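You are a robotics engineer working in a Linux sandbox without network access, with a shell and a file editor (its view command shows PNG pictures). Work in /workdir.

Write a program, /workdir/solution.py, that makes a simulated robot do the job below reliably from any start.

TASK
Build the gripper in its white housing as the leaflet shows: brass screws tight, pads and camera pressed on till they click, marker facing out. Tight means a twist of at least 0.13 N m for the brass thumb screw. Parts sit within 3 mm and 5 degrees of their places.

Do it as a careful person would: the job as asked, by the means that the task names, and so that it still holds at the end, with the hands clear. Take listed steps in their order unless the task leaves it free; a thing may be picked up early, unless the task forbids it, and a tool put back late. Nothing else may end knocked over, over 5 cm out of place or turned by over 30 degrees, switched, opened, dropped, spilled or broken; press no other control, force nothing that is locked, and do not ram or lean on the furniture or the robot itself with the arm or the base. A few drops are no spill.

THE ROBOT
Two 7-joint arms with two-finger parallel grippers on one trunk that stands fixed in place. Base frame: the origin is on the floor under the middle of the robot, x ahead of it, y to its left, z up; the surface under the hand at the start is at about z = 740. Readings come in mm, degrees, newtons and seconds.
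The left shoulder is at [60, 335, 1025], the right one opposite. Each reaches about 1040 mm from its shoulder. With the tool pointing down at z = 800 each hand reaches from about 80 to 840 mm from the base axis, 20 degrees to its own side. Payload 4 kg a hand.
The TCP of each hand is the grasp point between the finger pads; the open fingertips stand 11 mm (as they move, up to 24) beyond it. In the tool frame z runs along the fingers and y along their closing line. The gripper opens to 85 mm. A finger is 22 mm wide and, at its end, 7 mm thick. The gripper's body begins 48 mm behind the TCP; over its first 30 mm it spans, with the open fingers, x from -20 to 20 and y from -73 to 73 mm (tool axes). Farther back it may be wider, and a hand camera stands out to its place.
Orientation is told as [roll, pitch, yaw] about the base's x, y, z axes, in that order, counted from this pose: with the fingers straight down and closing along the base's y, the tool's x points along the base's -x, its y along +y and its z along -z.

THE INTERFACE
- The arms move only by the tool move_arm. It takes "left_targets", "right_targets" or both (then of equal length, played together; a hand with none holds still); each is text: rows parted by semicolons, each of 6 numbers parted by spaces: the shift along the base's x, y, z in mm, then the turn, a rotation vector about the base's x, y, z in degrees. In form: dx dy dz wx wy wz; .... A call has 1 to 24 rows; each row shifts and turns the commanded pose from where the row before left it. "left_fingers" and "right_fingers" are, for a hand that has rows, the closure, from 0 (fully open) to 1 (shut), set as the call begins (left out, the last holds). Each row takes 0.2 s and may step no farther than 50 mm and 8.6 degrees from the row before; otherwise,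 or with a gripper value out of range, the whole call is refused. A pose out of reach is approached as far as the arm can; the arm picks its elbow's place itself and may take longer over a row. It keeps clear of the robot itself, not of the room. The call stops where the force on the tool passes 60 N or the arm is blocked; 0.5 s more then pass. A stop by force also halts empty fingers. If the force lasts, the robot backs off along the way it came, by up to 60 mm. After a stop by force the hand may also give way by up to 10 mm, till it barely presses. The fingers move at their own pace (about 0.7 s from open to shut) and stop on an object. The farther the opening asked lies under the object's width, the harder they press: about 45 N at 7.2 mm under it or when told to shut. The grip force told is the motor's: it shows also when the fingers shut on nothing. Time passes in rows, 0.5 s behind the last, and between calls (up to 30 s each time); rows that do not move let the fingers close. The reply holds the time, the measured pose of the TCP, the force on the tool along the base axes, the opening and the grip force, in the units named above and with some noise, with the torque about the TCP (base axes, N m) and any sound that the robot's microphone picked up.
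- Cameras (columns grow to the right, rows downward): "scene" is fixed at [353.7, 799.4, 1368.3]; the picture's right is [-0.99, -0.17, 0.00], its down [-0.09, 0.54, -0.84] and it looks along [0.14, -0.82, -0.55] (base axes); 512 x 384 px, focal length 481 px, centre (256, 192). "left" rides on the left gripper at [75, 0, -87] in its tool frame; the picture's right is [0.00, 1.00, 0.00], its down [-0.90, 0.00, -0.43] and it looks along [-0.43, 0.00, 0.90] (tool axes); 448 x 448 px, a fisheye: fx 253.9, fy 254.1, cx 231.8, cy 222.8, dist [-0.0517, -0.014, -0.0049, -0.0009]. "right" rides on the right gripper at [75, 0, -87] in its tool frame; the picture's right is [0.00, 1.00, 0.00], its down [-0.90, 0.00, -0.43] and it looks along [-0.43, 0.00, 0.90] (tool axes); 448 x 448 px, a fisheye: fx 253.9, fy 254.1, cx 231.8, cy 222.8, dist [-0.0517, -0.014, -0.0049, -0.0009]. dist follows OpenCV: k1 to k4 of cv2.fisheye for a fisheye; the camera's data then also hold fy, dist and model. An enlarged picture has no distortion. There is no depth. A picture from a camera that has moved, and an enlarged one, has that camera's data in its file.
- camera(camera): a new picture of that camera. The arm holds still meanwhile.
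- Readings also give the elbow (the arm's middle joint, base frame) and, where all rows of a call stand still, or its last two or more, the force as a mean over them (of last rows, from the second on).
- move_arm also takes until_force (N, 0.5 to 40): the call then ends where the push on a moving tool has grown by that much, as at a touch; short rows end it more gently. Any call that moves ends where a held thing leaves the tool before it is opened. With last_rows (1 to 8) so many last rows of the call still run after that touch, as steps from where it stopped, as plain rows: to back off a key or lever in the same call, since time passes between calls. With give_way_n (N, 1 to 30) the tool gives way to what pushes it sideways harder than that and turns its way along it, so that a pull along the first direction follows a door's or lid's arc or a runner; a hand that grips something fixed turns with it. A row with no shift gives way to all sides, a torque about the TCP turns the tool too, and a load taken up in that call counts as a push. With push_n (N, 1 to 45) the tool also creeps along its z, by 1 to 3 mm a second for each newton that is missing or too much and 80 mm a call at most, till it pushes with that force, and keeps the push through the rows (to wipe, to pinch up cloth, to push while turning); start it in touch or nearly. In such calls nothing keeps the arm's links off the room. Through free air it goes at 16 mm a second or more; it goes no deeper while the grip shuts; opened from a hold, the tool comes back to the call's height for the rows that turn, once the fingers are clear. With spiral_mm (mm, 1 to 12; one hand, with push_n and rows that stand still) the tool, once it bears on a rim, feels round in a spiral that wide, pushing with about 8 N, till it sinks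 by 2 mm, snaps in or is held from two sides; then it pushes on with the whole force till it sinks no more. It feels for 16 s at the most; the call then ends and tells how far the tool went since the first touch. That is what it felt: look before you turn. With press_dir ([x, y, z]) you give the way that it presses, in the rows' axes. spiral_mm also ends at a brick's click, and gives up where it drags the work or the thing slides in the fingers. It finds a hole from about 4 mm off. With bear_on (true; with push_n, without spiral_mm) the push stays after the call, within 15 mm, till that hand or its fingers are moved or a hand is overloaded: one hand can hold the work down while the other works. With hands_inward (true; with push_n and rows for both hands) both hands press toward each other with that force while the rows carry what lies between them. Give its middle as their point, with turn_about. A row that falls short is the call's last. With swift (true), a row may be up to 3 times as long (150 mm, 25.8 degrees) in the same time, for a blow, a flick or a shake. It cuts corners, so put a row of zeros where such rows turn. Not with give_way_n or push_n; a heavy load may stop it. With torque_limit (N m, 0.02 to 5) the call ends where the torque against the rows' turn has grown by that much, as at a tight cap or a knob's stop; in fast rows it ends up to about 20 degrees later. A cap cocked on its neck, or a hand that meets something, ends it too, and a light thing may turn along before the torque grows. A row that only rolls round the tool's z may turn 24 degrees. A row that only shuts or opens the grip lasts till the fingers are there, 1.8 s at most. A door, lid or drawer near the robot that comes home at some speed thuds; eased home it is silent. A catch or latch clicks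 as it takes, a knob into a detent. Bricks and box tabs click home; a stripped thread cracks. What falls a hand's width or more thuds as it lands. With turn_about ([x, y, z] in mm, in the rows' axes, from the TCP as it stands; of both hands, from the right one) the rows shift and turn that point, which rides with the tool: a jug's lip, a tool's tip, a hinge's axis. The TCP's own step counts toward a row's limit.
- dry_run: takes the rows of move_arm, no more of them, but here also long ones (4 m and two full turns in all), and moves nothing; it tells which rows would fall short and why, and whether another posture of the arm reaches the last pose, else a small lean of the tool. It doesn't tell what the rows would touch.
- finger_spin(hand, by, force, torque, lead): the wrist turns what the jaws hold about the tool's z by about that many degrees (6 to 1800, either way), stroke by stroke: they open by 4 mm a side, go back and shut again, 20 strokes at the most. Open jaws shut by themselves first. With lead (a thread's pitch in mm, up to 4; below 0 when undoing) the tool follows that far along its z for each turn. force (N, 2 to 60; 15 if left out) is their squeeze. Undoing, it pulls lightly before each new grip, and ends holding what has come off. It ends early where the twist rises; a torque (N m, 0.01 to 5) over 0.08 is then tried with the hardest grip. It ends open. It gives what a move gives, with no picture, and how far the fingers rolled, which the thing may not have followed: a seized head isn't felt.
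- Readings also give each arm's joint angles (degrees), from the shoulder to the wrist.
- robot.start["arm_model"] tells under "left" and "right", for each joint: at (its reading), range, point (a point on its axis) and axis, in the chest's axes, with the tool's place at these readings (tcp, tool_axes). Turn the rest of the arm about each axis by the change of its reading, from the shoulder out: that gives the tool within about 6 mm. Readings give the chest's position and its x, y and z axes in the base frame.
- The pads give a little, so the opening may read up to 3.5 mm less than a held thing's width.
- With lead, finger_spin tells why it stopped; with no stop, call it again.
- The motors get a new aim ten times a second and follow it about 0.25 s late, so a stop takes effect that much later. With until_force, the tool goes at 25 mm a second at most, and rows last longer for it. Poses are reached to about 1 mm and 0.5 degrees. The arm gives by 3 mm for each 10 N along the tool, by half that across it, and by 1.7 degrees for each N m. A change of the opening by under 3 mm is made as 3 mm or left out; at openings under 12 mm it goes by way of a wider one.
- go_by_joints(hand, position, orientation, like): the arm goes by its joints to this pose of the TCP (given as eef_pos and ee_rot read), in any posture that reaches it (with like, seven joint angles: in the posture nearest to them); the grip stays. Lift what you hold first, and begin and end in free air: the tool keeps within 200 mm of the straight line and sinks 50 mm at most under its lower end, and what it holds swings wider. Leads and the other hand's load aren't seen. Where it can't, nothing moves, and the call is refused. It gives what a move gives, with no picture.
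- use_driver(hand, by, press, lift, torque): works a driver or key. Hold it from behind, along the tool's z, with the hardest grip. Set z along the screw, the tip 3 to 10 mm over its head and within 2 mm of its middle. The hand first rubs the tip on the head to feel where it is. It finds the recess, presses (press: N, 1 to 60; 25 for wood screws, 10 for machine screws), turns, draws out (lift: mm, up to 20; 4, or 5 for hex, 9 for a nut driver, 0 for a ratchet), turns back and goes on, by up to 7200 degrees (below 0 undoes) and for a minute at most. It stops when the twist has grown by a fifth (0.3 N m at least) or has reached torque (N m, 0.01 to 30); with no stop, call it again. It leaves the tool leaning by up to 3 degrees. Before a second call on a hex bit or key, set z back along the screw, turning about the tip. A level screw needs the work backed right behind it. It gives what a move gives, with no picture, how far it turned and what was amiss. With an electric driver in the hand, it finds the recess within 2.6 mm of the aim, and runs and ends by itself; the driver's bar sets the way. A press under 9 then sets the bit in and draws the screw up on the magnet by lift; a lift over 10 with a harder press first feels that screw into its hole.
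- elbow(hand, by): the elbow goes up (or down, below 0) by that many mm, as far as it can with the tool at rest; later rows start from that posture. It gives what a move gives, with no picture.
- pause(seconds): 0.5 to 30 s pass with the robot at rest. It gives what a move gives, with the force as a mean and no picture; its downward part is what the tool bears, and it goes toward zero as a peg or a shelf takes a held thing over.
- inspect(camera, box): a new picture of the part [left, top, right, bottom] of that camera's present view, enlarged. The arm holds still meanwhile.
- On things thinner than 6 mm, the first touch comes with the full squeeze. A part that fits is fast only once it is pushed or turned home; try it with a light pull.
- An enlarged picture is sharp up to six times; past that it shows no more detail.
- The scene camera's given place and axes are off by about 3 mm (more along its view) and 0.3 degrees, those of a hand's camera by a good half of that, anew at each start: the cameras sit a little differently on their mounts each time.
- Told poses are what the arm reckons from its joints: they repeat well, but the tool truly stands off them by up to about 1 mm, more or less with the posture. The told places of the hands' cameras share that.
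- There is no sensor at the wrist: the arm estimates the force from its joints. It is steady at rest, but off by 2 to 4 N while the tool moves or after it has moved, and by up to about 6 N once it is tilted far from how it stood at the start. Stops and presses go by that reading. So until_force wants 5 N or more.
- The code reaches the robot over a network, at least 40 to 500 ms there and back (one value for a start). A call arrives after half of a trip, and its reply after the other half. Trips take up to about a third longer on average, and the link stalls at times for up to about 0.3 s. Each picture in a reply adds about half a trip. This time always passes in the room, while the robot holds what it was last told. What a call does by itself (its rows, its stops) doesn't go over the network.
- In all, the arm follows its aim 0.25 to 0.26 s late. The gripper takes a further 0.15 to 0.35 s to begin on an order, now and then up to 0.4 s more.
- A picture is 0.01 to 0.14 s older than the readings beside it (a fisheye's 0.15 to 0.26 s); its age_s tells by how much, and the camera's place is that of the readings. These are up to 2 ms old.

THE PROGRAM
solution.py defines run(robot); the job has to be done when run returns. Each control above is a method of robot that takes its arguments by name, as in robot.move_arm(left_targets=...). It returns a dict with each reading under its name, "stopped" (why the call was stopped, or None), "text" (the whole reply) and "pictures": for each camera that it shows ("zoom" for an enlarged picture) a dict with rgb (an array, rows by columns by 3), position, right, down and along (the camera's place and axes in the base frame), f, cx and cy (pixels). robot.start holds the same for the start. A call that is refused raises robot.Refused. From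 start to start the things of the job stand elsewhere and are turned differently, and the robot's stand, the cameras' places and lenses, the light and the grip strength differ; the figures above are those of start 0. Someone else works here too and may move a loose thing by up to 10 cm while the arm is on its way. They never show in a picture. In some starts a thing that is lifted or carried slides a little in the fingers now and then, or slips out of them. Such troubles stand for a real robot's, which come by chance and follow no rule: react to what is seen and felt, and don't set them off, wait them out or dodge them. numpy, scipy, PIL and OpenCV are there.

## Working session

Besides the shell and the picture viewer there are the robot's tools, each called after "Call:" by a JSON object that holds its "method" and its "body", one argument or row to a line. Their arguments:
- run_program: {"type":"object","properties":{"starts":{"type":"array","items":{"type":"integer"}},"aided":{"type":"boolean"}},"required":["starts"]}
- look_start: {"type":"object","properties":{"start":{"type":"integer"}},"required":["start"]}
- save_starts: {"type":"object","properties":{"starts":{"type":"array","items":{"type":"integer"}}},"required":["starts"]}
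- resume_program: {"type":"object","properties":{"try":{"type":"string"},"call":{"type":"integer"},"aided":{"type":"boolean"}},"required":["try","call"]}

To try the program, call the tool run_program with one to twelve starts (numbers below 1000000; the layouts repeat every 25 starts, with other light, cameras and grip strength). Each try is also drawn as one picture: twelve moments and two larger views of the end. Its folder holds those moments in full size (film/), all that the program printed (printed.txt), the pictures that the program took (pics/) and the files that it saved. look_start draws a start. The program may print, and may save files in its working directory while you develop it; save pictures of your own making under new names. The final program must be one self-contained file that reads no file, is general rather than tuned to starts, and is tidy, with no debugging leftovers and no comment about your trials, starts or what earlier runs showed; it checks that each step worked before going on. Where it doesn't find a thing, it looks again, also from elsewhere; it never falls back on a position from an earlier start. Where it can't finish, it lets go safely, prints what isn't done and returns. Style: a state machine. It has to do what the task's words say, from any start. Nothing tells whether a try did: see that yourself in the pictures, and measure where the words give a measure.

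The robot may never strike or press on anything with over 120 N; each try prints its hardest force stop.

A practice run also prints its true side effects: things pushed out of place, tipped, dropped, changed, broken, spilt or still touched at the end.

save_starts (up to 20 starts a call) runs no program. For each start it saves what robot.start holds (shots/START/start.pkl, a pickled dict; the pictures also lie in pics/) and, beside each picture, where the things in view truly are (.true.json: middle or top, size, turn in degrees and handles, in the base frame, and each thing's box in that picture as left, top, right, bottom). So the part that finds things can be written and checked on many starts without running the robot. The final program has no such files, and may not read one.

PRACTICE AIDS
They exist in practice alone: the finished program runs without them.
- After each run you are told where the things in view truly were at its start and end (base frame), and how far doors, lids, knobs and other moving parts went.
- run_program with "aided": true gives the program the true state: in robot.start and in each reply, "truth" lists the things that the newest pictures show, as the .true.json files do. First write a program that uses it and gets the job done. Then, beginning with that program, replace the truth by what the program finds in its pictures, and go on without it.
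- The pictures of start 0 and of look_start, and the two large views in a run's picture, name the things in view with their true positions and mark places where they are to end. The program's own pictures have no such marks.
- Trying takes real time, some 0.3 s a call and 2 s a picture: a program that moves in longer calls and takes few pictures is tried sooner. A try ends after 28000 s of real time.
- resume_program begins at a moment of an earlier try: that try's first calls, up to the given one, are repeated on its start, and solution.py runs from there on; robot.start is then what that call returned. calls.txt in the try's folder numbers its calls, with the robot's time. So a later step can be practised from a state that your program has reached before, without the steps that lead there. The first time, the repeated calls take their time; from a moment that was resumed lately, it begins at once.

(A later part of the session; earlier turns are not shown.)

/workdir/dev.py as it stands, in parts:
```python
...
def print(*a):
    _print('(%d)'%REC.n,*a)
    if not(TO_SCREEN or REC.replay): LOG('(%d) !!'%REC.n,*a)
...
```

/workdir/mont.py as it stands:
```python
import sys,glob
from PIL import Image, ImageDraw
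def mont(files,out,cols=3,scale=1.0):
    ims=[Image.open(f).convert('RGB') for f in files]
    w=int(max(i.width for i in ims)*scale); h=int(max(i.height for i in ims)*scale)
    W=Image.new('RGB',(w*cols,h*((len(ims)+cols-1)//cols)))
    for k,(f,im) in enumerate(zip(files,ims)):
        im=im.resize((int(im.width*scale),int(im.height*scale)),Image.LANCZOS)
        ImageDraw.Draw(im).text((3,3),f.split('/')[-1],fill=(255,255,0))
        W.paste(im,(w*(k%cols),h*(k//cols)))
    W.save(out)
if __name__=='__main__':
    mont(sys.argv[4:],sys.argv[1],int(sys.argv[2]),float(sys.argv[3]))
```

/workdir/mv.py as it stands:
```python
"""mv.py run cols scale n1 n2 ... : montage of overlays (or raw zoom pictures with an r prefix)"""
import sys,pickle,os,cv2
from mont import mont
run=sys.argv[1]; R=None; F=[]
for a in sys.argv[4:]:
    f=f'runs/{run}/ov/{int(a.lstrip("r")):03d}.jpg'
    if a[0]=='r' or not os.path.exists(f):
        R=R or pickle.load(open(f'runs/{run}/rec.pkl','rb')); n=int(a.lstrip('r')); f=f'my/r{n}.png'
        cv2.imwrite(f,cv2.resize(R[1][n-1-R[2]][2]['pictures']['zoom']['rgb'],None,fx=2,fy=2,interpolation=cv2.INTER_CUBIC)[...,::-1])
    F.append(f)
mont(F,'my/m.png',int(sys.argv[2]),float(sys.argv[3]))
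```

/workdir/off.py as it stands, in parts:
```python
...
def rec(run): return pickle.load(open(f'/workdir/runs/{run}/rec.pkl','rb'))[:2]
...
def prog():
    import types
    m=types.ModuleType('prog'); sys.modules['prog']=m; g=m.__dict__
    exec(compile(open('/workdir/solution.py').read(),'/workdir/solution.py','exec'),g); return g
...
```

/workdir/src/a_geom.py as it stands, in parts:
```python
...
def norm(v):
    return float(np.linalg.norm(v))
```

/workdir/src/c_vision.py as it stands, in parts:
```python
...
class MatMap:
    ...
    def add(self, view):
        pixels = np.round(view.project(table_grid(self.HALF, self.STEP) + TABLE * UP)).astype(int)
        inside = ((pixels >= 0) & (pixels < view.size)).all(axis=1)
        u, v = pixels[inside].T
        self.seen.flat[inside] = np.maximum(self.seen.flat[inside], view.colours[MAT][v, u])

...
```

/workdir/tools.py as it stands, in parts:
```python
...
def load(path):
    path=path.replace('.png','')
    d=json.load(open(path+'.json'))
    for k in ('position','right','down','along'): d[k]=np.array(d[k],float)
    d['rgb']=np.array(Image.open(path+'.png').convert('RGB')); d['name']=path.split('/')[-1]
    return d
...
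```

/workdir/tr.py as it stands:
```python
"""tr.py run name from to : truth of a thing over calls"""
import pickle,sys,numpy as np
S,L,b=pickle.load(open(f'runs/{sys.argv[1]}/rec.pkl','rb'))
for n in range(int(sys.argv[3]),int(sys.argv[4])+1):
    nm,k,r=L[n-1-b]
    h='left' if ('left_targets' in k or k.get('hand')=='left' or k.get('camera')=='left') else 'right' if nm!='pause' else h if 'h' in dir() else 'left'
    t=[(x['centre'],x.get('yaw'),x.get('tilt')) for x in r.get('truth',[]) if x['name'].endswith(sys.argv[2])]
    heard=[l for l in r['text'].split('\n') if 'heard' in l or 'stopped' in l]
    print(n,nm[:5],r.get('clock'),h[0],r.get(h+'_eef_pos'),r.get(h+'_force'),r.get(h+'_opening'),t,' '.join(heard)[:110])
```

```bash
cd /workdir && awk -F'[][()]' '($2>=415 && $2<=470)' runs/023_start5/log.txt | cut -c1-250; python3 tr.py 023_start5 pad 400 420 | cut -c1-200;  awk -F'[][()]' '($2>=195 && $2<=225)' runs/023_start8/log.txt | cut -c1-250; python3 tr.py 023_start8 'thumb screw' 205 220 | cut -c1-200
```

```text
(415) world cam 61,90 | mar -172,-31 missing ['pad']
(453) world cam 61,90 | mar -172,-31 | pad -65,149 missing []
(453) plan pad left 0.17 0.0 [  0.  -36.   37.5] 0.0 lean 0.0
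(456) close look 1.06 0.89 71 0.94 [-0.07 -0.82  0.49]
(459) last look 1.08 0.89 74 1.0 [0.25 0.16 0.  ]
(463) gripped 13.9 33.2 0.53 30 [-0.07  0.03 -0.42  0.79 -1.05 -0.1 ]
(467) in hand 0.5 30 [ 0.16 -0.05] free 0.9 [-0.59  0.12  1.16  0.05  0.73 -0.23]
(468) anchor 0.65 57 [-0.72 -0.52 -0.03]
(470) lowered [ 0.13  0.83  0.82  0.21 -0.11 -0.01] [-0.7 -2.9 -0.2]
400 move_ 785.3 l [356.3, 41.2, 964.8] [0.7, -0.1, 0.2] 85.2 [([549.0, 278.0, 751.0], 128.0, 0), ([616.0, 166.0, 867.0], 90.0, 0)] 
401 pause 786.3 l [356.1, 41.4, 964.7] [-0.3, -0.1, 0.3] 85.2 [([549.0, 278.0, 751.0], 128.0, 0), ([616.0, 166.0, 867.0], 90.0, 0)] 
402 inspe None l None None None [([549.0, 278.0, 751.0], 128.0, 0), ([616.0, 166.0, 867.0], 90.0, 0)] 
403 move_ 788.6 l [288.7, 39.4, 964.6] [0.0, -1.3, 0.3] 85.2 [([549.0, 278.0, 751.0], 128.0, 0), ([616.0, 166.0, 867.0], 90.0, 0)] 
404 pause 789.7 l [288.3, 39.2, 964.2] [0.1, -1.2, 0.3] 85.2 [([549.0, 278.0, 751.0], 128.0, 0), ([616.0, 166.0, 867.0], 90.0, 0)] 
405 inspe None l None None None [([549.0, 278.0, 751.0], 128.0, 0), ([616.0, 166.0, 867.0], 90.0, 0)] 
406 move_ 794.2 l [358.1, 127.7, 964.8] [0.8, -0.5, -0.6] 85.2 [([549.0, 278.0, 751.0], 128.0, 0), ([616.0, 166.0, 867.0], 90.0, 0)] 
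407 pause 795.2 l [357.9, 127.4, 964.9] [0.7, -0.5, -0.6] 85.2 [([549.0, 278.0, 751.0], 128.0, 0), ([616.0, 166.0, 867.0], 90.0, 0)] 
408 inspe None l None None None [([549.0, 278.0, 751.0], 128.0, 0), ([616.0, 166.0, 867.0], 90.0, 0)] 
409 move_ 799.6 l [381.1, 468.6, 1060.0] [1.5, 0.8, -0.9] 85.2 [([549.0, 278.0, 751.0], 128.0, 0), ([616.0, 166.0, 867.0], 90.0, 0)] 
410 move_ 805.2 r [355.4, -114.4, 966.0] [-0.9, -0.9, 0.3] 85.2 [([549.0, 278.0, 751.0], 128.0, 0), ([616.0, 166.0, 867.0], 90.0, 0)] 
411 pause 806.3 r [355.6, -114.2, 966.4] [-0.8, -0.8, -0.2] 85.2 [([549.0, 278.0, 751.0], 128.0, 0), ([616.0, 166.0, 867.0], 90.0, 0)] 
412 inspe None r None None None [([549.0, 278.0, 751.0], 128.0, 0), ([616.0, 166.0, 867.0], 90.0, 0)] 
413 move_ 811.1 r [426.5, -32.0, 965.0] [-0.4, -1.3, -0.6] 85.2 [([549.0, 278.0, 751.0], 128.0, 0), ([616.0, 166.0, 867.0], 90.0, 0)] 
414 pause 812.2 r [426.5, -32.1, 965.0] [-0.4, -1.3, -0.6] 85.2 [([549.0, 278.0, 751.0], 128.0, 0), ([616.0, 166.0, 867.0], 90.0, 0)] 
415 inspe None r None None None [([549.0, 278.0, 751.0], 128.0, 0), ([616.0, 166.0, 867.0], 90.0, 0)] 
416 move_ 817.3 r [320.6, -179.2, 965.1] [-0.9, -0.3, -0.5] 85.2 [([549.0, 278.0, 751.0], 128.0, 0), ([616.0, 166.0, 867.0], 90.0, 0)] 
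417 pause 818.4 r [320.8, -179.0, 965.2] [-0.7, -0.4, -0.6] 85.2 [([549.0, 278.0, 751.0], 128.0, 0), ([616.0, 166.0, 867.0], 90.0, 0)] 
418 inspe None r None None None [([549.0, 278.0, 751.0], 128.0, 0), ([616.0, 166.0, 867.0], 90.0, 0)] 
419 move_ 822.0 r [510.5, -170.6, 965.5] [0.1, -2.1, -1.9] 85.2 [([549.0, 278.0, 751.0], 128.0, 0), ([616.0, 166.0, 867.0], 90.0, 0)] 
420 pause 823.1 r [510.7, -170.6, 965.6] [0.2, -2.1, -1.8] 85.2 [([549.0, 278.0, 751.0], 128.0, 0), ([616.0, 166.0, 867.0], 90.0, 0)] 
(196) lowered [ 0.44 -0.35  0.43 -0.01  0.06  0.01] [0.2 1.  0.6]
(202) seated 0.95 0.83 198 [ 0.58 -0.25  0.  ]
(202) plan screw right 0.07 -0.0 [  0. -72.  -1.] 45.0 lean 0.0
(205) close look 1.08 0.44 82 1.0 [ 0.1   0.38 32.57]
(205) plan screw right 0.07 -0.0 [  0. -72.  -1.] 75.0 lean 0.0
(208) close look 1.07 0.42 79 1.0 [-0.02 -0.3  15.28]
(211) last look 0.99 0.43 88 0.9 [ -0.75   0.18 -16.17]
(215) gripped 18.0 35.4 0.45 69 [-0.65 -0.3  -0.05  0.61  0.23  0.61]
(219) in hand 0.43 68 [-0.11  0.  ] free 0.58 [ 0.56 -0.13 -1.35  0.17 -2.09  0.01]
(220) anchor 0.58 72 [ 0.9 -0.5 -0. ]
(223) lowered [-0.96 -0.09 -1.17  0.27 -0.01 -0.02] [-3.  -0.4  2.1]
205 inspe None r None None None [([569.0, 137.0, 753.0], 67.0, 0), ([495.0, -189.0, 753.0], -70.0, 0)] 
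206 move_ 365.9 r [461.3, -200.2, 826.8] [-0.4, 1.6, 1.2] 29.2 [([569.0, 137.0, 753.0], 67.0, 0), ([495.0, -189.0, 753.0], -70.0, 0)] 
207 pause 367.2 r [461.4, -200.2, 826.8] [-0.4, 1.7, 1.2] 29.6 [([569.0, 137.0, 753.0], 67.0, 0), ([495.0, -189.0, 753.0], -70.0, 0)] 
208 inspe None r None None None [([569.0, 137.0, 753.0], 67.0, 0), ([495.0, -189.0, 753.0], -70.0, 0)] 
209 move_ 369.3 r [494.4, -190.5, 795.7] [-0.3, 1.0, 1.0] 29.2 [([569.0, 137.0, 753.0], 67.0, 0), ([495.0, -189.0, 753.0], -70.0, 0)] 
210 pause 370.5 r [494.3, -190.5, 795.8] [-0.8, 1.2, 1.1] 29.2 [([569.0, 137.0, 753.0], 67.0, 0), ([495.0, -189.0, 753.0], -70.0, 0)] 
211 inspe None r None None None [([569.0, 137.0, 753.0], 67.0, 0), ([495.0, -189.0, 753.0], -70.0, 0)] 
212 move_ 372.6 r [494.7, -189.6, 776.7] [0.0, 1.6, 2.1] 29.2 [([569.0, 137.0, 753.0], 67.0, 0), ([495.0, -189.0, 753.0], -70.0, 0)] 
213 move_ 374.0 r [494.8, -189.6, 777.1] [-0.1, 1.5, 2.4] 18.0 [([569.0, 137.0, 753.0], 67.0, 0), ([495.0, -189.0, 753.0], -70.0, 1)] 
214 pause 375.2 r [494.8, -189.6, 777.1] [-0.1, 1.6, 2.5] 18.0 [([569.0, 137.0, 753.0], 67.0, 0), ([495.0, -189.0, 753.0], -70.0, 1)] 
215 inspe None r None None None [([569.0, 137.0, 753.0], 67.0, 0), ([495.0, -189.0, 753.0], -70.0, 1)] 
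216 move_ 377.1 r [494.7, -189.8, 801.4] [0.2, 1.0, 0.2] 18.0 [([569.0, 137.0, 753.0], 67.0, 0), ([495.0, -190.0, 777.0], -70.0, 1)] 
217 move_ 381.5 r [615.4, -42.0, 879.2] [-0.3, -0.1, 0.8] 18.0 [([569.0, 137.0, 753.0], 67.0, 0), ([616.0, -42.0, 855.0], -44.0, 0)] 
218 pause 382.7 r [615.2, -41.9, 879.1] [-0.3, -0.1, 0.8] 18.0 [([569.0, 137.0, 753.0], 67.0, 0), ([616.0, -42.0, 855.0], -44.0, 0)] 
219 inspe None r None None None [([569.0, 137.0, 753.0], 67.0, 0), ([616.0, -42.0, 855.0], -44.0, 0)] 
220 inspe None r None None None [([569.0, 137.0, 753.0], 67.0, 0), ([616.0, -42.0, 855.0], -44.0, 0)] 
```

```bash
cd /workdir && python3 mv.py 023_start5 3 0.5 r399 r402 r405 r408 r412 r415
```

```text
(no output)
```

```bash
cd /workdir && grep -h world runs/023_start*/log.txt | cut -c1-260; awk -F'[][()]' '($2>=360 && $2<=385)' runs/023_start5/log.txt | cut -c1-250; python3 tr.py 023_start5 pad 362 372 | cut -c1-200
```

```text
(80) world mot -53,92 | pin 121,31 | jaw 120,-27 | jaw -12,107 | cov 75,-219 | scr -64,190 | scr -89,-25 | pad -225,-229 | pad -75,-205 | cam 120,116 | mar -136,103 missing []
(123) world jaw 120,-27 | jaw -12,107 | cov 75,-219 | scr -64,190 | scr -89,-25 | pad -225,-229 | pad -75,-205 | cam 120,116 | mar -136,103 | pin 121,31 missing []
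(80) world mot -154,-122 | pin -79,137 | jaw -187,160 | jaw -26,261 | cov 75,-177 | scr -201,-207 | scr 106,3 | pad -93,-38 | pad -271,-61 | cam 62,263 | mar -176,-38 missing []
(80) world mot 123,-19 | pin -92,-109 | jaw -177,236 | jaw 109,185 | cov 68,-209 | scr 109,-82 | scr -214,-228 | pad -220,-127 | pad -220,-127 | cam 61,90 | mar -172,-31 missing []
(405) world cam 61,90 | mar -172,-31 missing ['pad']
(408) world cam 61,90 | mar -172,-31 missing ['pad']
(412) world cam 61,90 | mar -172,-31 missing ['pad']
(415) world cam 61,90 | mar -172,-31 missing ['pad']
(453) world cam 61,90 | mar -172,-31 | pad -65,149 missing []
(80) world mot -148,-151 | pin -111,-63 | jaw -228,5 | jaw 76,102 | cov 63,-196 | scr 134,-231 | scr 141,-79 | pad -141,-265 | pad 9,100 | cam 83,212 | mar -111,50 missing []
(80) world mot 75,122 | pin 94,-42 | jaw -81,224 | jaw -136,208 | cov 65,-174 | scr -199,-252 | scr -134,-256 | pad -153,-6 | pad -227,-47 | cam 58,213 | mar -80,24 missing []
(80) world mot -103,-100 | pin -88,-18 | jaw -275,143 | jaw 189,318 | cov 72,-196 | scr -46,107 | scr -120,-220 | pad 91,-29 | pad -150,-54 | cam -19,196 | mar -123,92 missing []
(361) close look 1.05 0.95 65 0.92 [ 0.18 -0.95 -0.24]
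(364) last look 1.05 0.89 74 1.0 [0.45 0.11 0.03]
(368) gripped 13.9 33.2 0.73 22 [-0.14  0.09 -0.18  0.14  0.98 -0.09]
(372) in hand 0.8 30 [-0.12 -0.01] free 0.9 [-0.23  0.16  1.14  0.01  3.23  0.02]
(373) anchor 0.86 57 [ 0.16  0.14 -0.03]
(376) lowered [0.54 0.35 0.62 0.28 0.07 0.13] [-1.3 -2.2 -0.1]
(382) seated 1.06 0.88 74 [0.77 0.46 0.05]
362 move_ 736.6 l [395.3, 2.1, 793.7] [-0.6, -1.7, -0.8] 26.4 [([549.0, 278.0, 751.0], 128.0, 0), ([395.0, 2.0, 751.0], 81.0, 0)] 
363 pause 737.7 l [395.3, 2.0, 794.0] [-0.7, -1.7, -0.8] 26.4 [([549.0, 278.0, 751.0], 128.0, 0), ([395.0, 2.0, 751.0], 81.0, 0)] 
364 inspe None l None None None [([549.0, 278.0, 751.0], 128.0, 0), ([395.0, 2.0, 751.0], 81.0, 0)] 
365 move_ 740.4 l [395.3, 1.6, 771.3] [-1.0, -2.5, 0.8] 26.4 [([549.0, 278.0, 751.0], 128.0, 0), ([395.0, 2.0, 751.0], 81.0, 0)] 
366 move_ 742.0 l [395.7, 1.5, 771.5] [-1.6, -1.2, 0.3] 13.9 [([549.0, 278.0, 751.0], 128.0, 0), ([395.0, 2.0, 751.0], 81.0, 0)] 
367 pause 743.0 l [395.7, 1.6, 771.5] [-1.6, -1.2, 0.3] 13.9 [([549.0, 278.0, 751.0], 128.0, 0), ([395.0, 2.0, 751.0], 81.0, 0)] 
368 inspe None l None None None [([549.0, 278.0, 751.0], 128.0, 0), ([395.0, 2.0, 751.0], 81.0, 0)] 
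369 move_ 745.3 l [395.5, 1.3, 794.4] [-0.6, -0.5, 0.5] 13.9 [([549.0, 278.0, 751.0], 128.0, 0), ([395.0, 1.0, 774.0], 81.0, 0)] 
370 move_ 749.9 l [615.0, 166.8, 923.7] [-2.0, -0.1, -1.7] 13.9 [([549.0, 278.0, 751.0], 128.0, 0), ([615.0, 167.0, 903.0], 90.0, 1)] 
371 pause 751.0 l [615.0, 166.8, 923.7] [-2.1, -0.2, -1.9] 13.9 [([549.0, 278.0, 751.0], 128.0, 0), ([615.0, 167.0, 903.0], 90.0, 1)] 
372 inspe None l None None None [([549.0, 278.0, 751.0], 128.0, 0), ([615.0, 167.0, 903.0], 90.0, 1)] 
```

View /workdir/my/m.png

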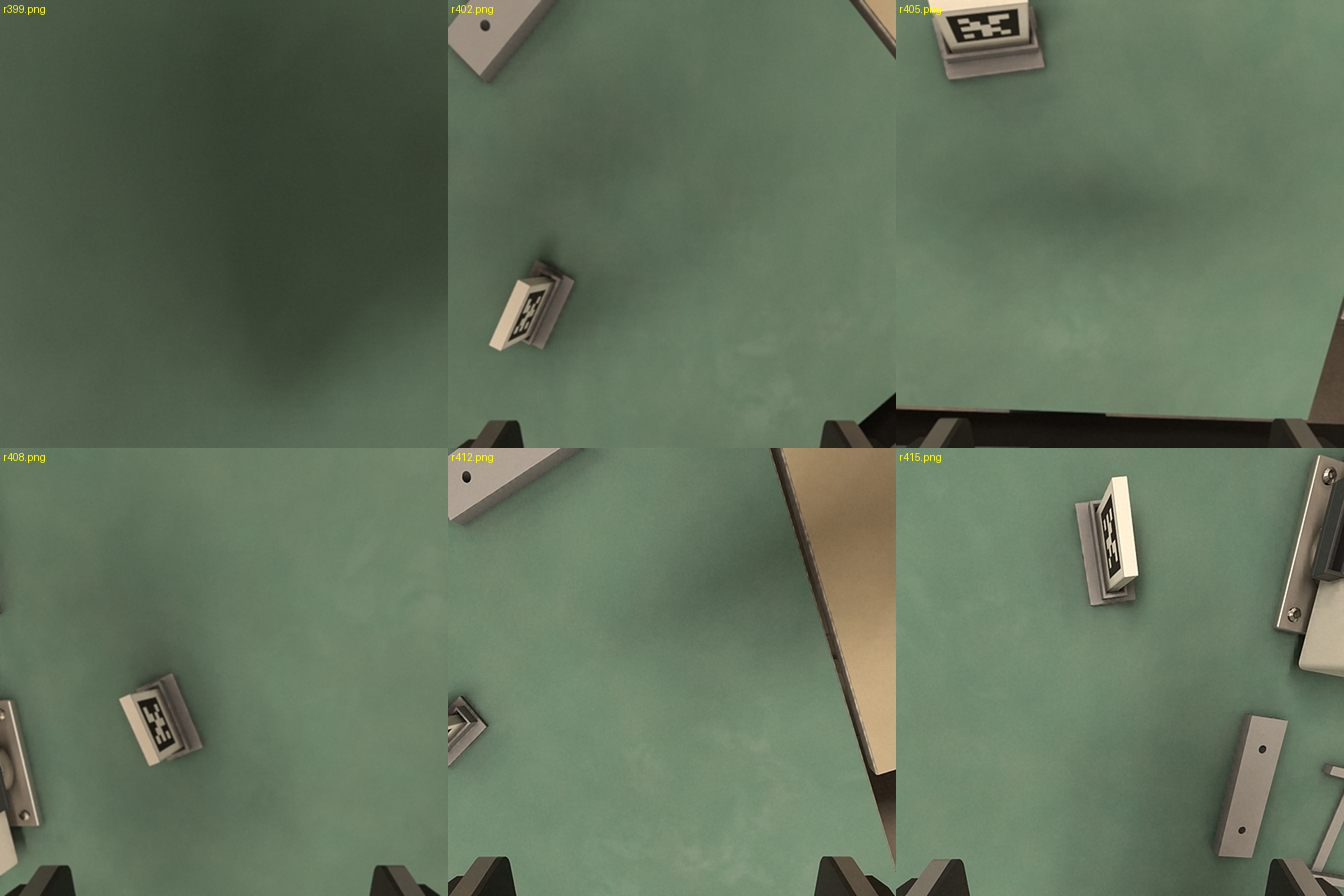

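```bash
cd /workdir && python3 - <<'E'
import pickle,numpy as np
np.set_printoptions(precision=1,suppress=True,linewidth=170)
S,L,b=pickle.load(open('runs/023_start3/rec.pkl','rb'))
m=S['arm_model']['left']
print(type(m), m.keys() if isinstance(m,dict) else '')
for j in m['joints']: print(j)
print({k:v for k,v in m.items() if k!='joints'})
for h in ('left','right'):
    J=np.array([r[h+'_joint angles'] for _,_,r in L if h+'_joint angles' in r])
    print(h,J.min(0),J.max(0))
E
cat replay.py off.py | head -60
```

```text
<class 'dict'> dict_keys(['at', 'range', 'point', 'axis', 'slides', 'tcp', 'tool_axes'])
"""replay.py run [call [state]] : offline replay of solution.py on a recorded run; overlays go to my/ov"""
import sys,os,pickle,shutil
run=sys.argv[1]; os.environ['START']=run.split('start')[-1]
R=pickle.load(open(f'/workdir/runs/{run}/rec.pkl','rb'))
if len(R)==2: R=(*R,0)
g={'__name__':'prog'}; import types; m=types.ModuleType('prog'); sys.modules['prog']=m; g=m.__dict__
exec(compile(open('/workdir/solution.py').read(),'/workdir/solution.py','exec'),g)
g['RESUME']=(run,int(sys.argv[2]),*sys.argv[3:4]) if len(sys.argv)>2 else None
os.chdir('/workdir/my'); shutil.rmtree('ov',ignore_errors=True)
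g['run'](None,R)
if os.environ.get('SAVE'): pickle.dump(g['SNAPS'],open(f'/workdir/runs/{run}/snaps.pkl','wb'))
import pickle,sys,os,numpy as np
sys.path.insert(0,'/workdir')
def load_prog(*names):
    src=''.join(open(f'/workdir/src/{n}.py').read() for n in names)
    g={'D':lambda *a:None,'__name__':'__main__'}; exec(compile(src,'prog','exec'),g); return g
def rec(run): return pickle.load(open(f'/workdir/runs/{run}/rec.pkl','rb'))[:2]
class Fake:
    def __init__(s,start): s.start=start
def views(g,run,mounts=None):
    start,log=rec(run); H={h:g['Hand'](Fake(start),h) for h in('left','right')}; out=[]
    for i,(n,k,r) in enumerate(log):
        for h in H.values():
            if h.side+'_eef_pos' in r: h.note(r)
        if n=='inspect' and k['camera'] in H:
            h=H[k['camera']]; p=r['pictures']['zoom']
            tool=g['pose'](h.tool[:3,3],h.told_camera(p)[:3,:3]@h.told_mount[:3,:3].T)
            v=g['View'](p,tool,mounts[h.side] if mounts else h.mount,h.opening,h.mat_tint); h.mat_tint=v.mat_tint; v.side=h.side; v.n=i+1; out.append(v)
    return out
def prog():
    import types
    m=types.ModuleType('prog'); sys.modules['prog']=m; g=m.__dict__
    exec(compile(open('/workdir/solution.py').read(),'/workdir/solution.py','exec'),g); return g
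def snap(g,run,n,name=None):
    S=pickle.load(open(f'/workdir/runs/{run}/snaps.pkl','rb'))
    k=max(a for a in S if a<=n); nm,b=[s for s in S[k] if name in(None,s[0])][-1]
    job=g['Job'].__new__(g['Job']); job.__dict__.update(g['_load'](b)); return job
def view(g,run,n,job=None):
    R=pickle.load(open(f'/workdir/runs/{run}/rec.pkl','rb')); base=R[2] if len(R)>2 else 0
    nm,k,r=R[1][n-1-base]; job=job or snap(g,run,n-1); h=[h for h in job.hands if h.side==k['camera']][0]
    for a,b,c in R[1][:n-base]:
        if h.side+'_eef_pos' in c: h.note(c)
    p=r['pictures']['zoom']; tool=g['pose'](h.tool[:3,3],h.told_camera(p)[:3,:3]@h.told_mount[:3,:3].T)
    return g['View'](p,tool,h.mount,h.opening,h.mat_tint)
def plane(v,T,xs,ys,res=0.06,grid=2):
    import cv2
    a=np.arange(*xs,res); b=np.arange(ys[1],ys[0],-res); A,B=np.meshgrid(a,b)
    uv=v.project(np.stack([A,B,0*A],-1)@T[:3,:3].T+T[:3,3]).astype(np.float32)
    im=cv2.remap(v.rgb,uv[...,0],uv[...,1],cv2.INTER_CUBIC); o=im.copy()
    for t in np.arange(-100,100,grid):
        x=int(round((t-xs[0])/res)); y=int(round((ys[1]-t)/res))
        cv2.line(o,(x,0),(x,2000),(0,255,255),1); cv2.line(o,(0,y),(2000,y),(0,255,255),1)
    im=cv2.addWeighted(im,.8,o,.2,0)
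    for t in np.arange(-100,100,grid):
        x=int(round((t-xs[0])/res)); y=int(round((ys[1]-t)/res))
        cv2.putText(im,'%g'%t,(x+1,10),0,.33,(255,255,0)); cv2.putText(im,'%g'%t,(0,y-1),0,.33,(255,255,0))
    return imTraceback (most recent call last):
  File "<stdin>", line 6, in <module>
KeyError: 'joints'
```

```bash
cd /workdir && python3 - <<'E'
import pickle,numpy as np
np.set_printoptions(precision=1,suppress=True,linewidth=170)
S,L,b=pickle.load(open('runs/023_start3/rec.pkl','rb'))
for h in ('left','right'):
    m=S['arm_model'][h]
    for k,v in m.items(): print(k,v)
    P=np.array(m['point']); print(np.linalg.norm(P[3]-P[1]),np.linalg.norm(P[5]-P[3]),np.linalg.norm(np.array(m['tcp'])-P[5]))
import glob
for h in ('left','right'):
    J=[]
    for f in glob.glob('runs/023_start[34568]/rec.pkl'):
        S,L,b=pickle.load(open(f,'rb'))
        J+=[r[h+'_joint angles'] for _,_,r in L[4:] if h+'_joint angles' in r]
    J=np.array(J); print(h,J.min(0),J.max(0))
E
```

```text
at [1.55, 12.44, -25.42, 87.95, 5.36, 80.82, 152.71]
range [[-175.0, 175.0], [-126.0, 126.0], [-175.0, 175.0], [2.0, 145.0], [-175.0, 175.0], [-117.0, 117.0], [-175.0, 175.0]]
point [[60.0, 330.0, -128.4], [60.1, 335.4, 0.0], [105.6, 340.5, 205.4], [148.1, 333.6, 411.5], [328.1, 233.6, 378.8], [420.9, 185.4, 361.9], [420.9, 185.2, 194.5]]
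axis [[0.0, 0.0, -1.0], [0.027, 0.9996, 0.0], [0.2153, -0.0058, 0.9765], [0.4434, 0.8916, -0.0924], [0.8772, -0.4528, -0.1595], [0.4586, 0.8886, -0.0003], [-0.0001, -0.0003, -1.0]]
slides [False, False, False, False, False, False, False]
tcp [420.8, 185.2, 52.4]
tool_axes [[-1.0, 0.0001, 0.0001], [0.0001, 1.0, -0.0003], [-0.0001, -0.0003, -1.0]]
420.80813917984045 314.39344776887447 309.50008077543373
at [11.48, 19.65, -25.33, 78.85, 8.36, 83.32, 143.51]
range [[-175.0, 175.0], [-126.0, 126.0], [-175.0, 175.0], [2.0, 145.0], [-175.0, 175.0], [-117.0, 117.0], [-175.0, 175.0]]
point [[60.0, -330.0, -128.4], [61.1, -335.3, 0.0], [131.7, -327.4, 198.1], [197.4, -308.2, 397.2], [360.2, -180.0, 373.9], [444.7, -117.3, 361.6], [444.6, -117.3, 194.1]]
axis [[0.0, 0.0, 1.0], [-0.199, 0.98, 0.0], [-0.3296, -0.0669, -0.9417], [-0.5746, 0.8057, 0.1439], [-0.7987, -0.5904, 0.1162], [-0.5945, 0.8041, -0.0006], [-0.0005, 0.0004, 1.0]]
slides [False, False, False, False, False, False, False]
tcp [444.7, -117.3, 52.1]
tool_axes [[-1.0, 0.0003, -0.0005], [0.0003, 1.0, -0.0004], [0.0005, -0.0004, -1.0]]
420.8086738649763 314.4319640240158 309.5
left [ -83.8  -17.   -90.9   18.9  -33.1    9.  -112.2] [ 69.7  75.4  49.6 133.3  61.6  90.6 126.3]
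right [ -75.1   -6.6 -117.6   21.9  -52.6   12.4 -105.3] [ 56.5  70.5  59.6 126.9  51.1 108.8 127.4]
```

```bash
cd /workdir && python3 mv.py 022_start2 3 0.5 r200 r222 r226 r237 r248 r254
```

```text
(no output)
```

View /workdir/my/m.png

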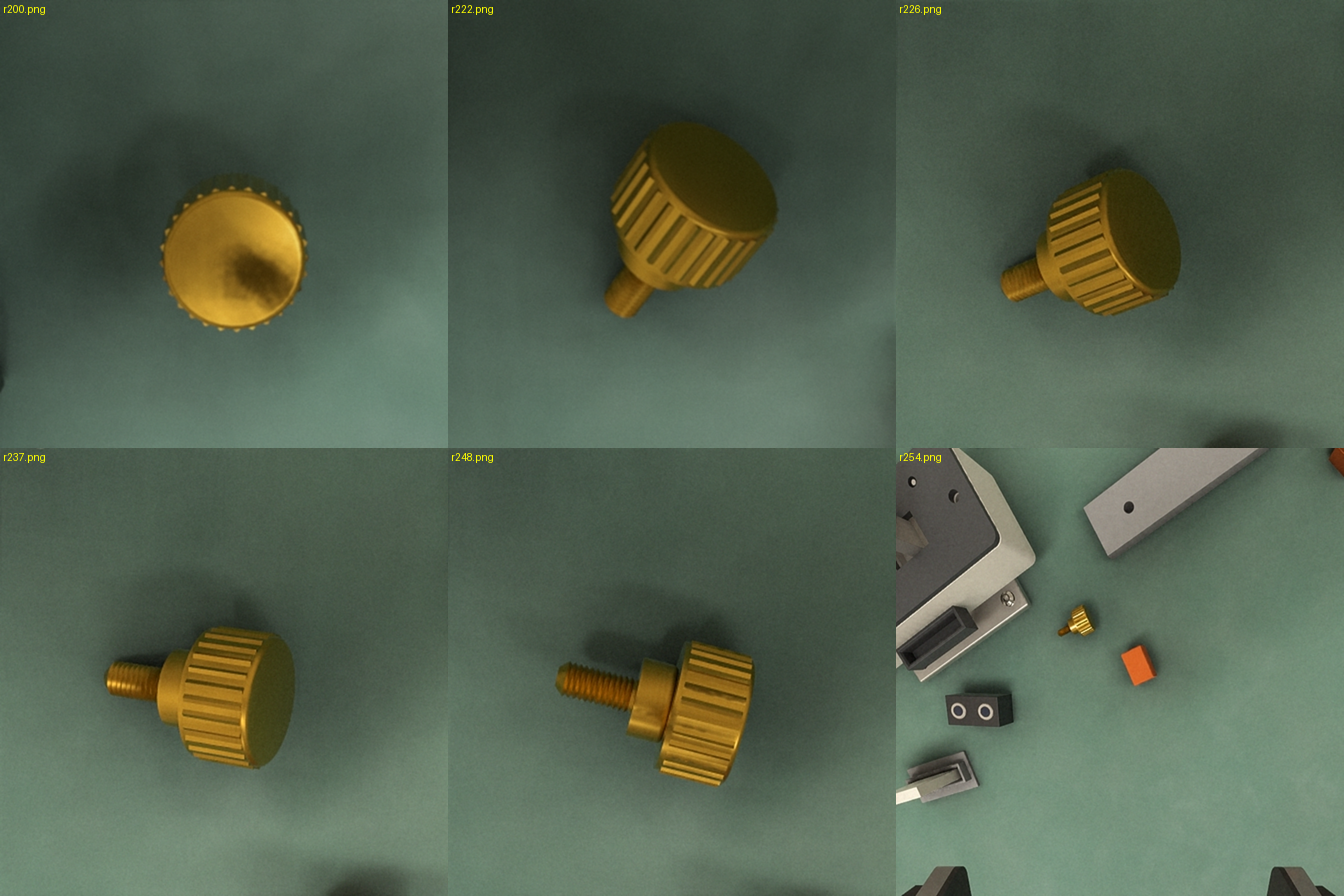

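```bash
cd /workdir && cp -r src src_old2 && python3 - <<'E'
import off,numpy as np
from scipy.spatial import ConvexHull
g=off.prog(); np.set_printoptions(precision=2,suppress=True)
for name in ('MOTOR','PINION','JAW','SCREW','PAD','CAMERA','MARKER'):
    s=g[name].shape
    P=g['grid']((40,1),(70,1),(40,1))+(0.5,0.5,35.5)
    ins=np.zeros(len(P),bool)
    for so in s.solids: ins|=((P@so[:,:3].T-so[:,3]).max(1)<0)
    com=P[ins].mean(0); H=ConvexHull(s.skin); E=np.unique(np.round(H.equations,3),axis=0)
    print(name,com)
    seen=set()
    for e in E:
        d=-(e[:3]@com+e[3]); foot=com+d*e[:3]
        if (H.equations[:,:3]@foot+H.equations[:,3]).max()<0.05:
            up=-e[:3]; pitch=-np.degrees(np.arcsin(np.clip(up[0],-1,1))); roll=np.degrees(np.arctan2(up[1],up[2]))
            key=round(np.degrees(np.arccos(np.clip(up[2],-1,1))))
            if name in('PINION','SCREW') and key in seen: continue
            seen.add(key); print('   up',up,'tilt',key,'roll %.1f pitch %.1f'%(roll,pitch),'com height %.1f'%d)
E
```

```text
MOTOR [ 0.    0.   16.77]
   up [1. 0. 0.] tilt 90 roll 0.0 pitch -90.0 com height 14.0
   up [ 0.52  0.52 -0.68] tilt 133 roll 142.7 pitch -31.2 com height 24.4
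   up [ 0.52 -0.52 -0.68] tilt 133 roll -142.7 pitch -31.2 com height 24.4
   up [-0.  1.  0.] tilt 90 roll 90.0 pitch 0.0 com height 14.0
   up [0. 0. 1.] tilt 0 roll 0.0 pitch -0.0 com height 16.8
   up [-0.  0. -1.] tilt 180 roll 180.0 pitch 0.0 com height 31.7
   up [ 0. -1. -0.] tilt 90 roll -90.0 pitch -0.0 com height 14.0
   up [-0.52  0.52 -0.68] tilt 133 roll 142.7 pitch 31.2 com height 24.4
   up [-0.52 -0.52 -0.68] tilt 133 roll -142.7 pitch 31.2 com height 24.4
   up [-1. -0. -0.] tilt 90 roll -180.0 pitch 90.0 com height 14.0
PINION [0.   0.   7.42]
   up [0.97 0.26 0.  ] tilt 90 roll 90.0 pitch -75.0 com height 13.5
   up [ 0.85  0.23 -0.48] tilt 119 roll 154.7 pitch -58.0 com height 13.1
   up [-0. -0.  1.] tilt 0 roll -0.0 pitch 0.0 com height 7.4
   up [ 0. -0. -1.] tilt 180 roll -180.0 pitch -0.0 com height 13.1
JAW [ -8.72 -11.2   19.79]
   up [ 0.96  0.   -0.29] tilt 107 roll 180.0 pitch -73.1 com height 12.3
   up [ 0.    0.71 -0.7 ] tilt 135 roll 134.8 pitch -0.0 com height 26.3
   up [0. 0. 1.] tilt 0 roll 0.0 pitch -0.0 com height 19.8
   up [ 0. -1.  0.] tilt 90 roll -90.0 pitch -0.0 com height 15.2
   up [-0. -1. -0.] tilt 90 roll -90.1 pitch 0.0 com height 15.2
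   up [-0.92  0.39 -0.  ] tilt 90 roll 90.0 pitch 67.2 com height 12.6
   up [-0.92  0.39  0.  ] tilt 90 roll 90.0 pitch 67.2 com height 12.6
SCREW [ 0.    0.   18.33]
   up [ 0.97  0.26 -0.  ] tilt 90 roll 90.0 pitch -75.0 com height 8.6
   up [0.9  0.24 0.36] tilt 69 roll 33.4 pitch -64.0 com height 8.8
   up [ 0. -0.  1.] tilt 0 roll -0.0 pitch -0.0 com height 18.3
   up [-0.  0. -1.] tilt 180 roll 180.0 pitch 0.0 com height 7.0
PAD [ 0.  0. 11.]
   up [1. 0. 0.] tilt 90 roll 0.0 pitch -90.0 com height 11.2
   up [-0.  1. -0.] tilt 90 roll 90.0 pitch 0.0 com height 7.2
   up [0. 0. 1.] tilt 0 roll 0.0 pitch -0.0 com height 11.0
   up [ 0.  0. -1.] tilt 180 roll 180.0 pitch -0.0 com height 11.0
   up [-0. -1.  0.] tilt 90 roll -90.0 pitch 0.0 com height 7.2
   up [-1.  0.  0.] tilt 90 roll 0.0 pitch 90.0 com height 11.2
CAMERA [ 0.   0.  12.5]
   up [1. 0. 0.] tilt 90 roll 0.0 pitch -90.0 com height 11.0
   up [-0.  1. -0.] tilt 90 roll 90.0 pitch 0.0 com height 21.0
   up [0. 0. 1.] tilt 0 roll 0.0 pitch -0.0 com height 12.5
   up [ 0.  0. -1.] tilt 180 roll 180.0 pitch -0.0 com height 12.5
   up [-0. -1.  0.] tilt 90 roll -90.0 pitch 0.0 com height 21.0
   up [-1.  0.  0.] tilt 90 roll 0.0 pitch 90.0 com height 11.0
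MARKER [ 0.  0. 30.]
   up [1. 0. 0.] tilt 90 roll 0.0 pitch -90.0 com height 4.0
   up [-0.  1. -0.] tilt 90 roll 90.0 pitch 0.0 com height 23.0
   up [0. 0. 1.] tilt 0 roll 0.0 pitch -0.0 com height 30.0
   up [ 0.  0. -1.] tilt 180 roll 180.0 pitch -0.0 com height 30.0
   up [-0. -1.  0.] tilt 90 roll -90.0 pitch 0.0 com height 23.0
   up [-1.  0.  0.] tilt 90 roll 0.0 pitch 90.0 com height 4.0
```

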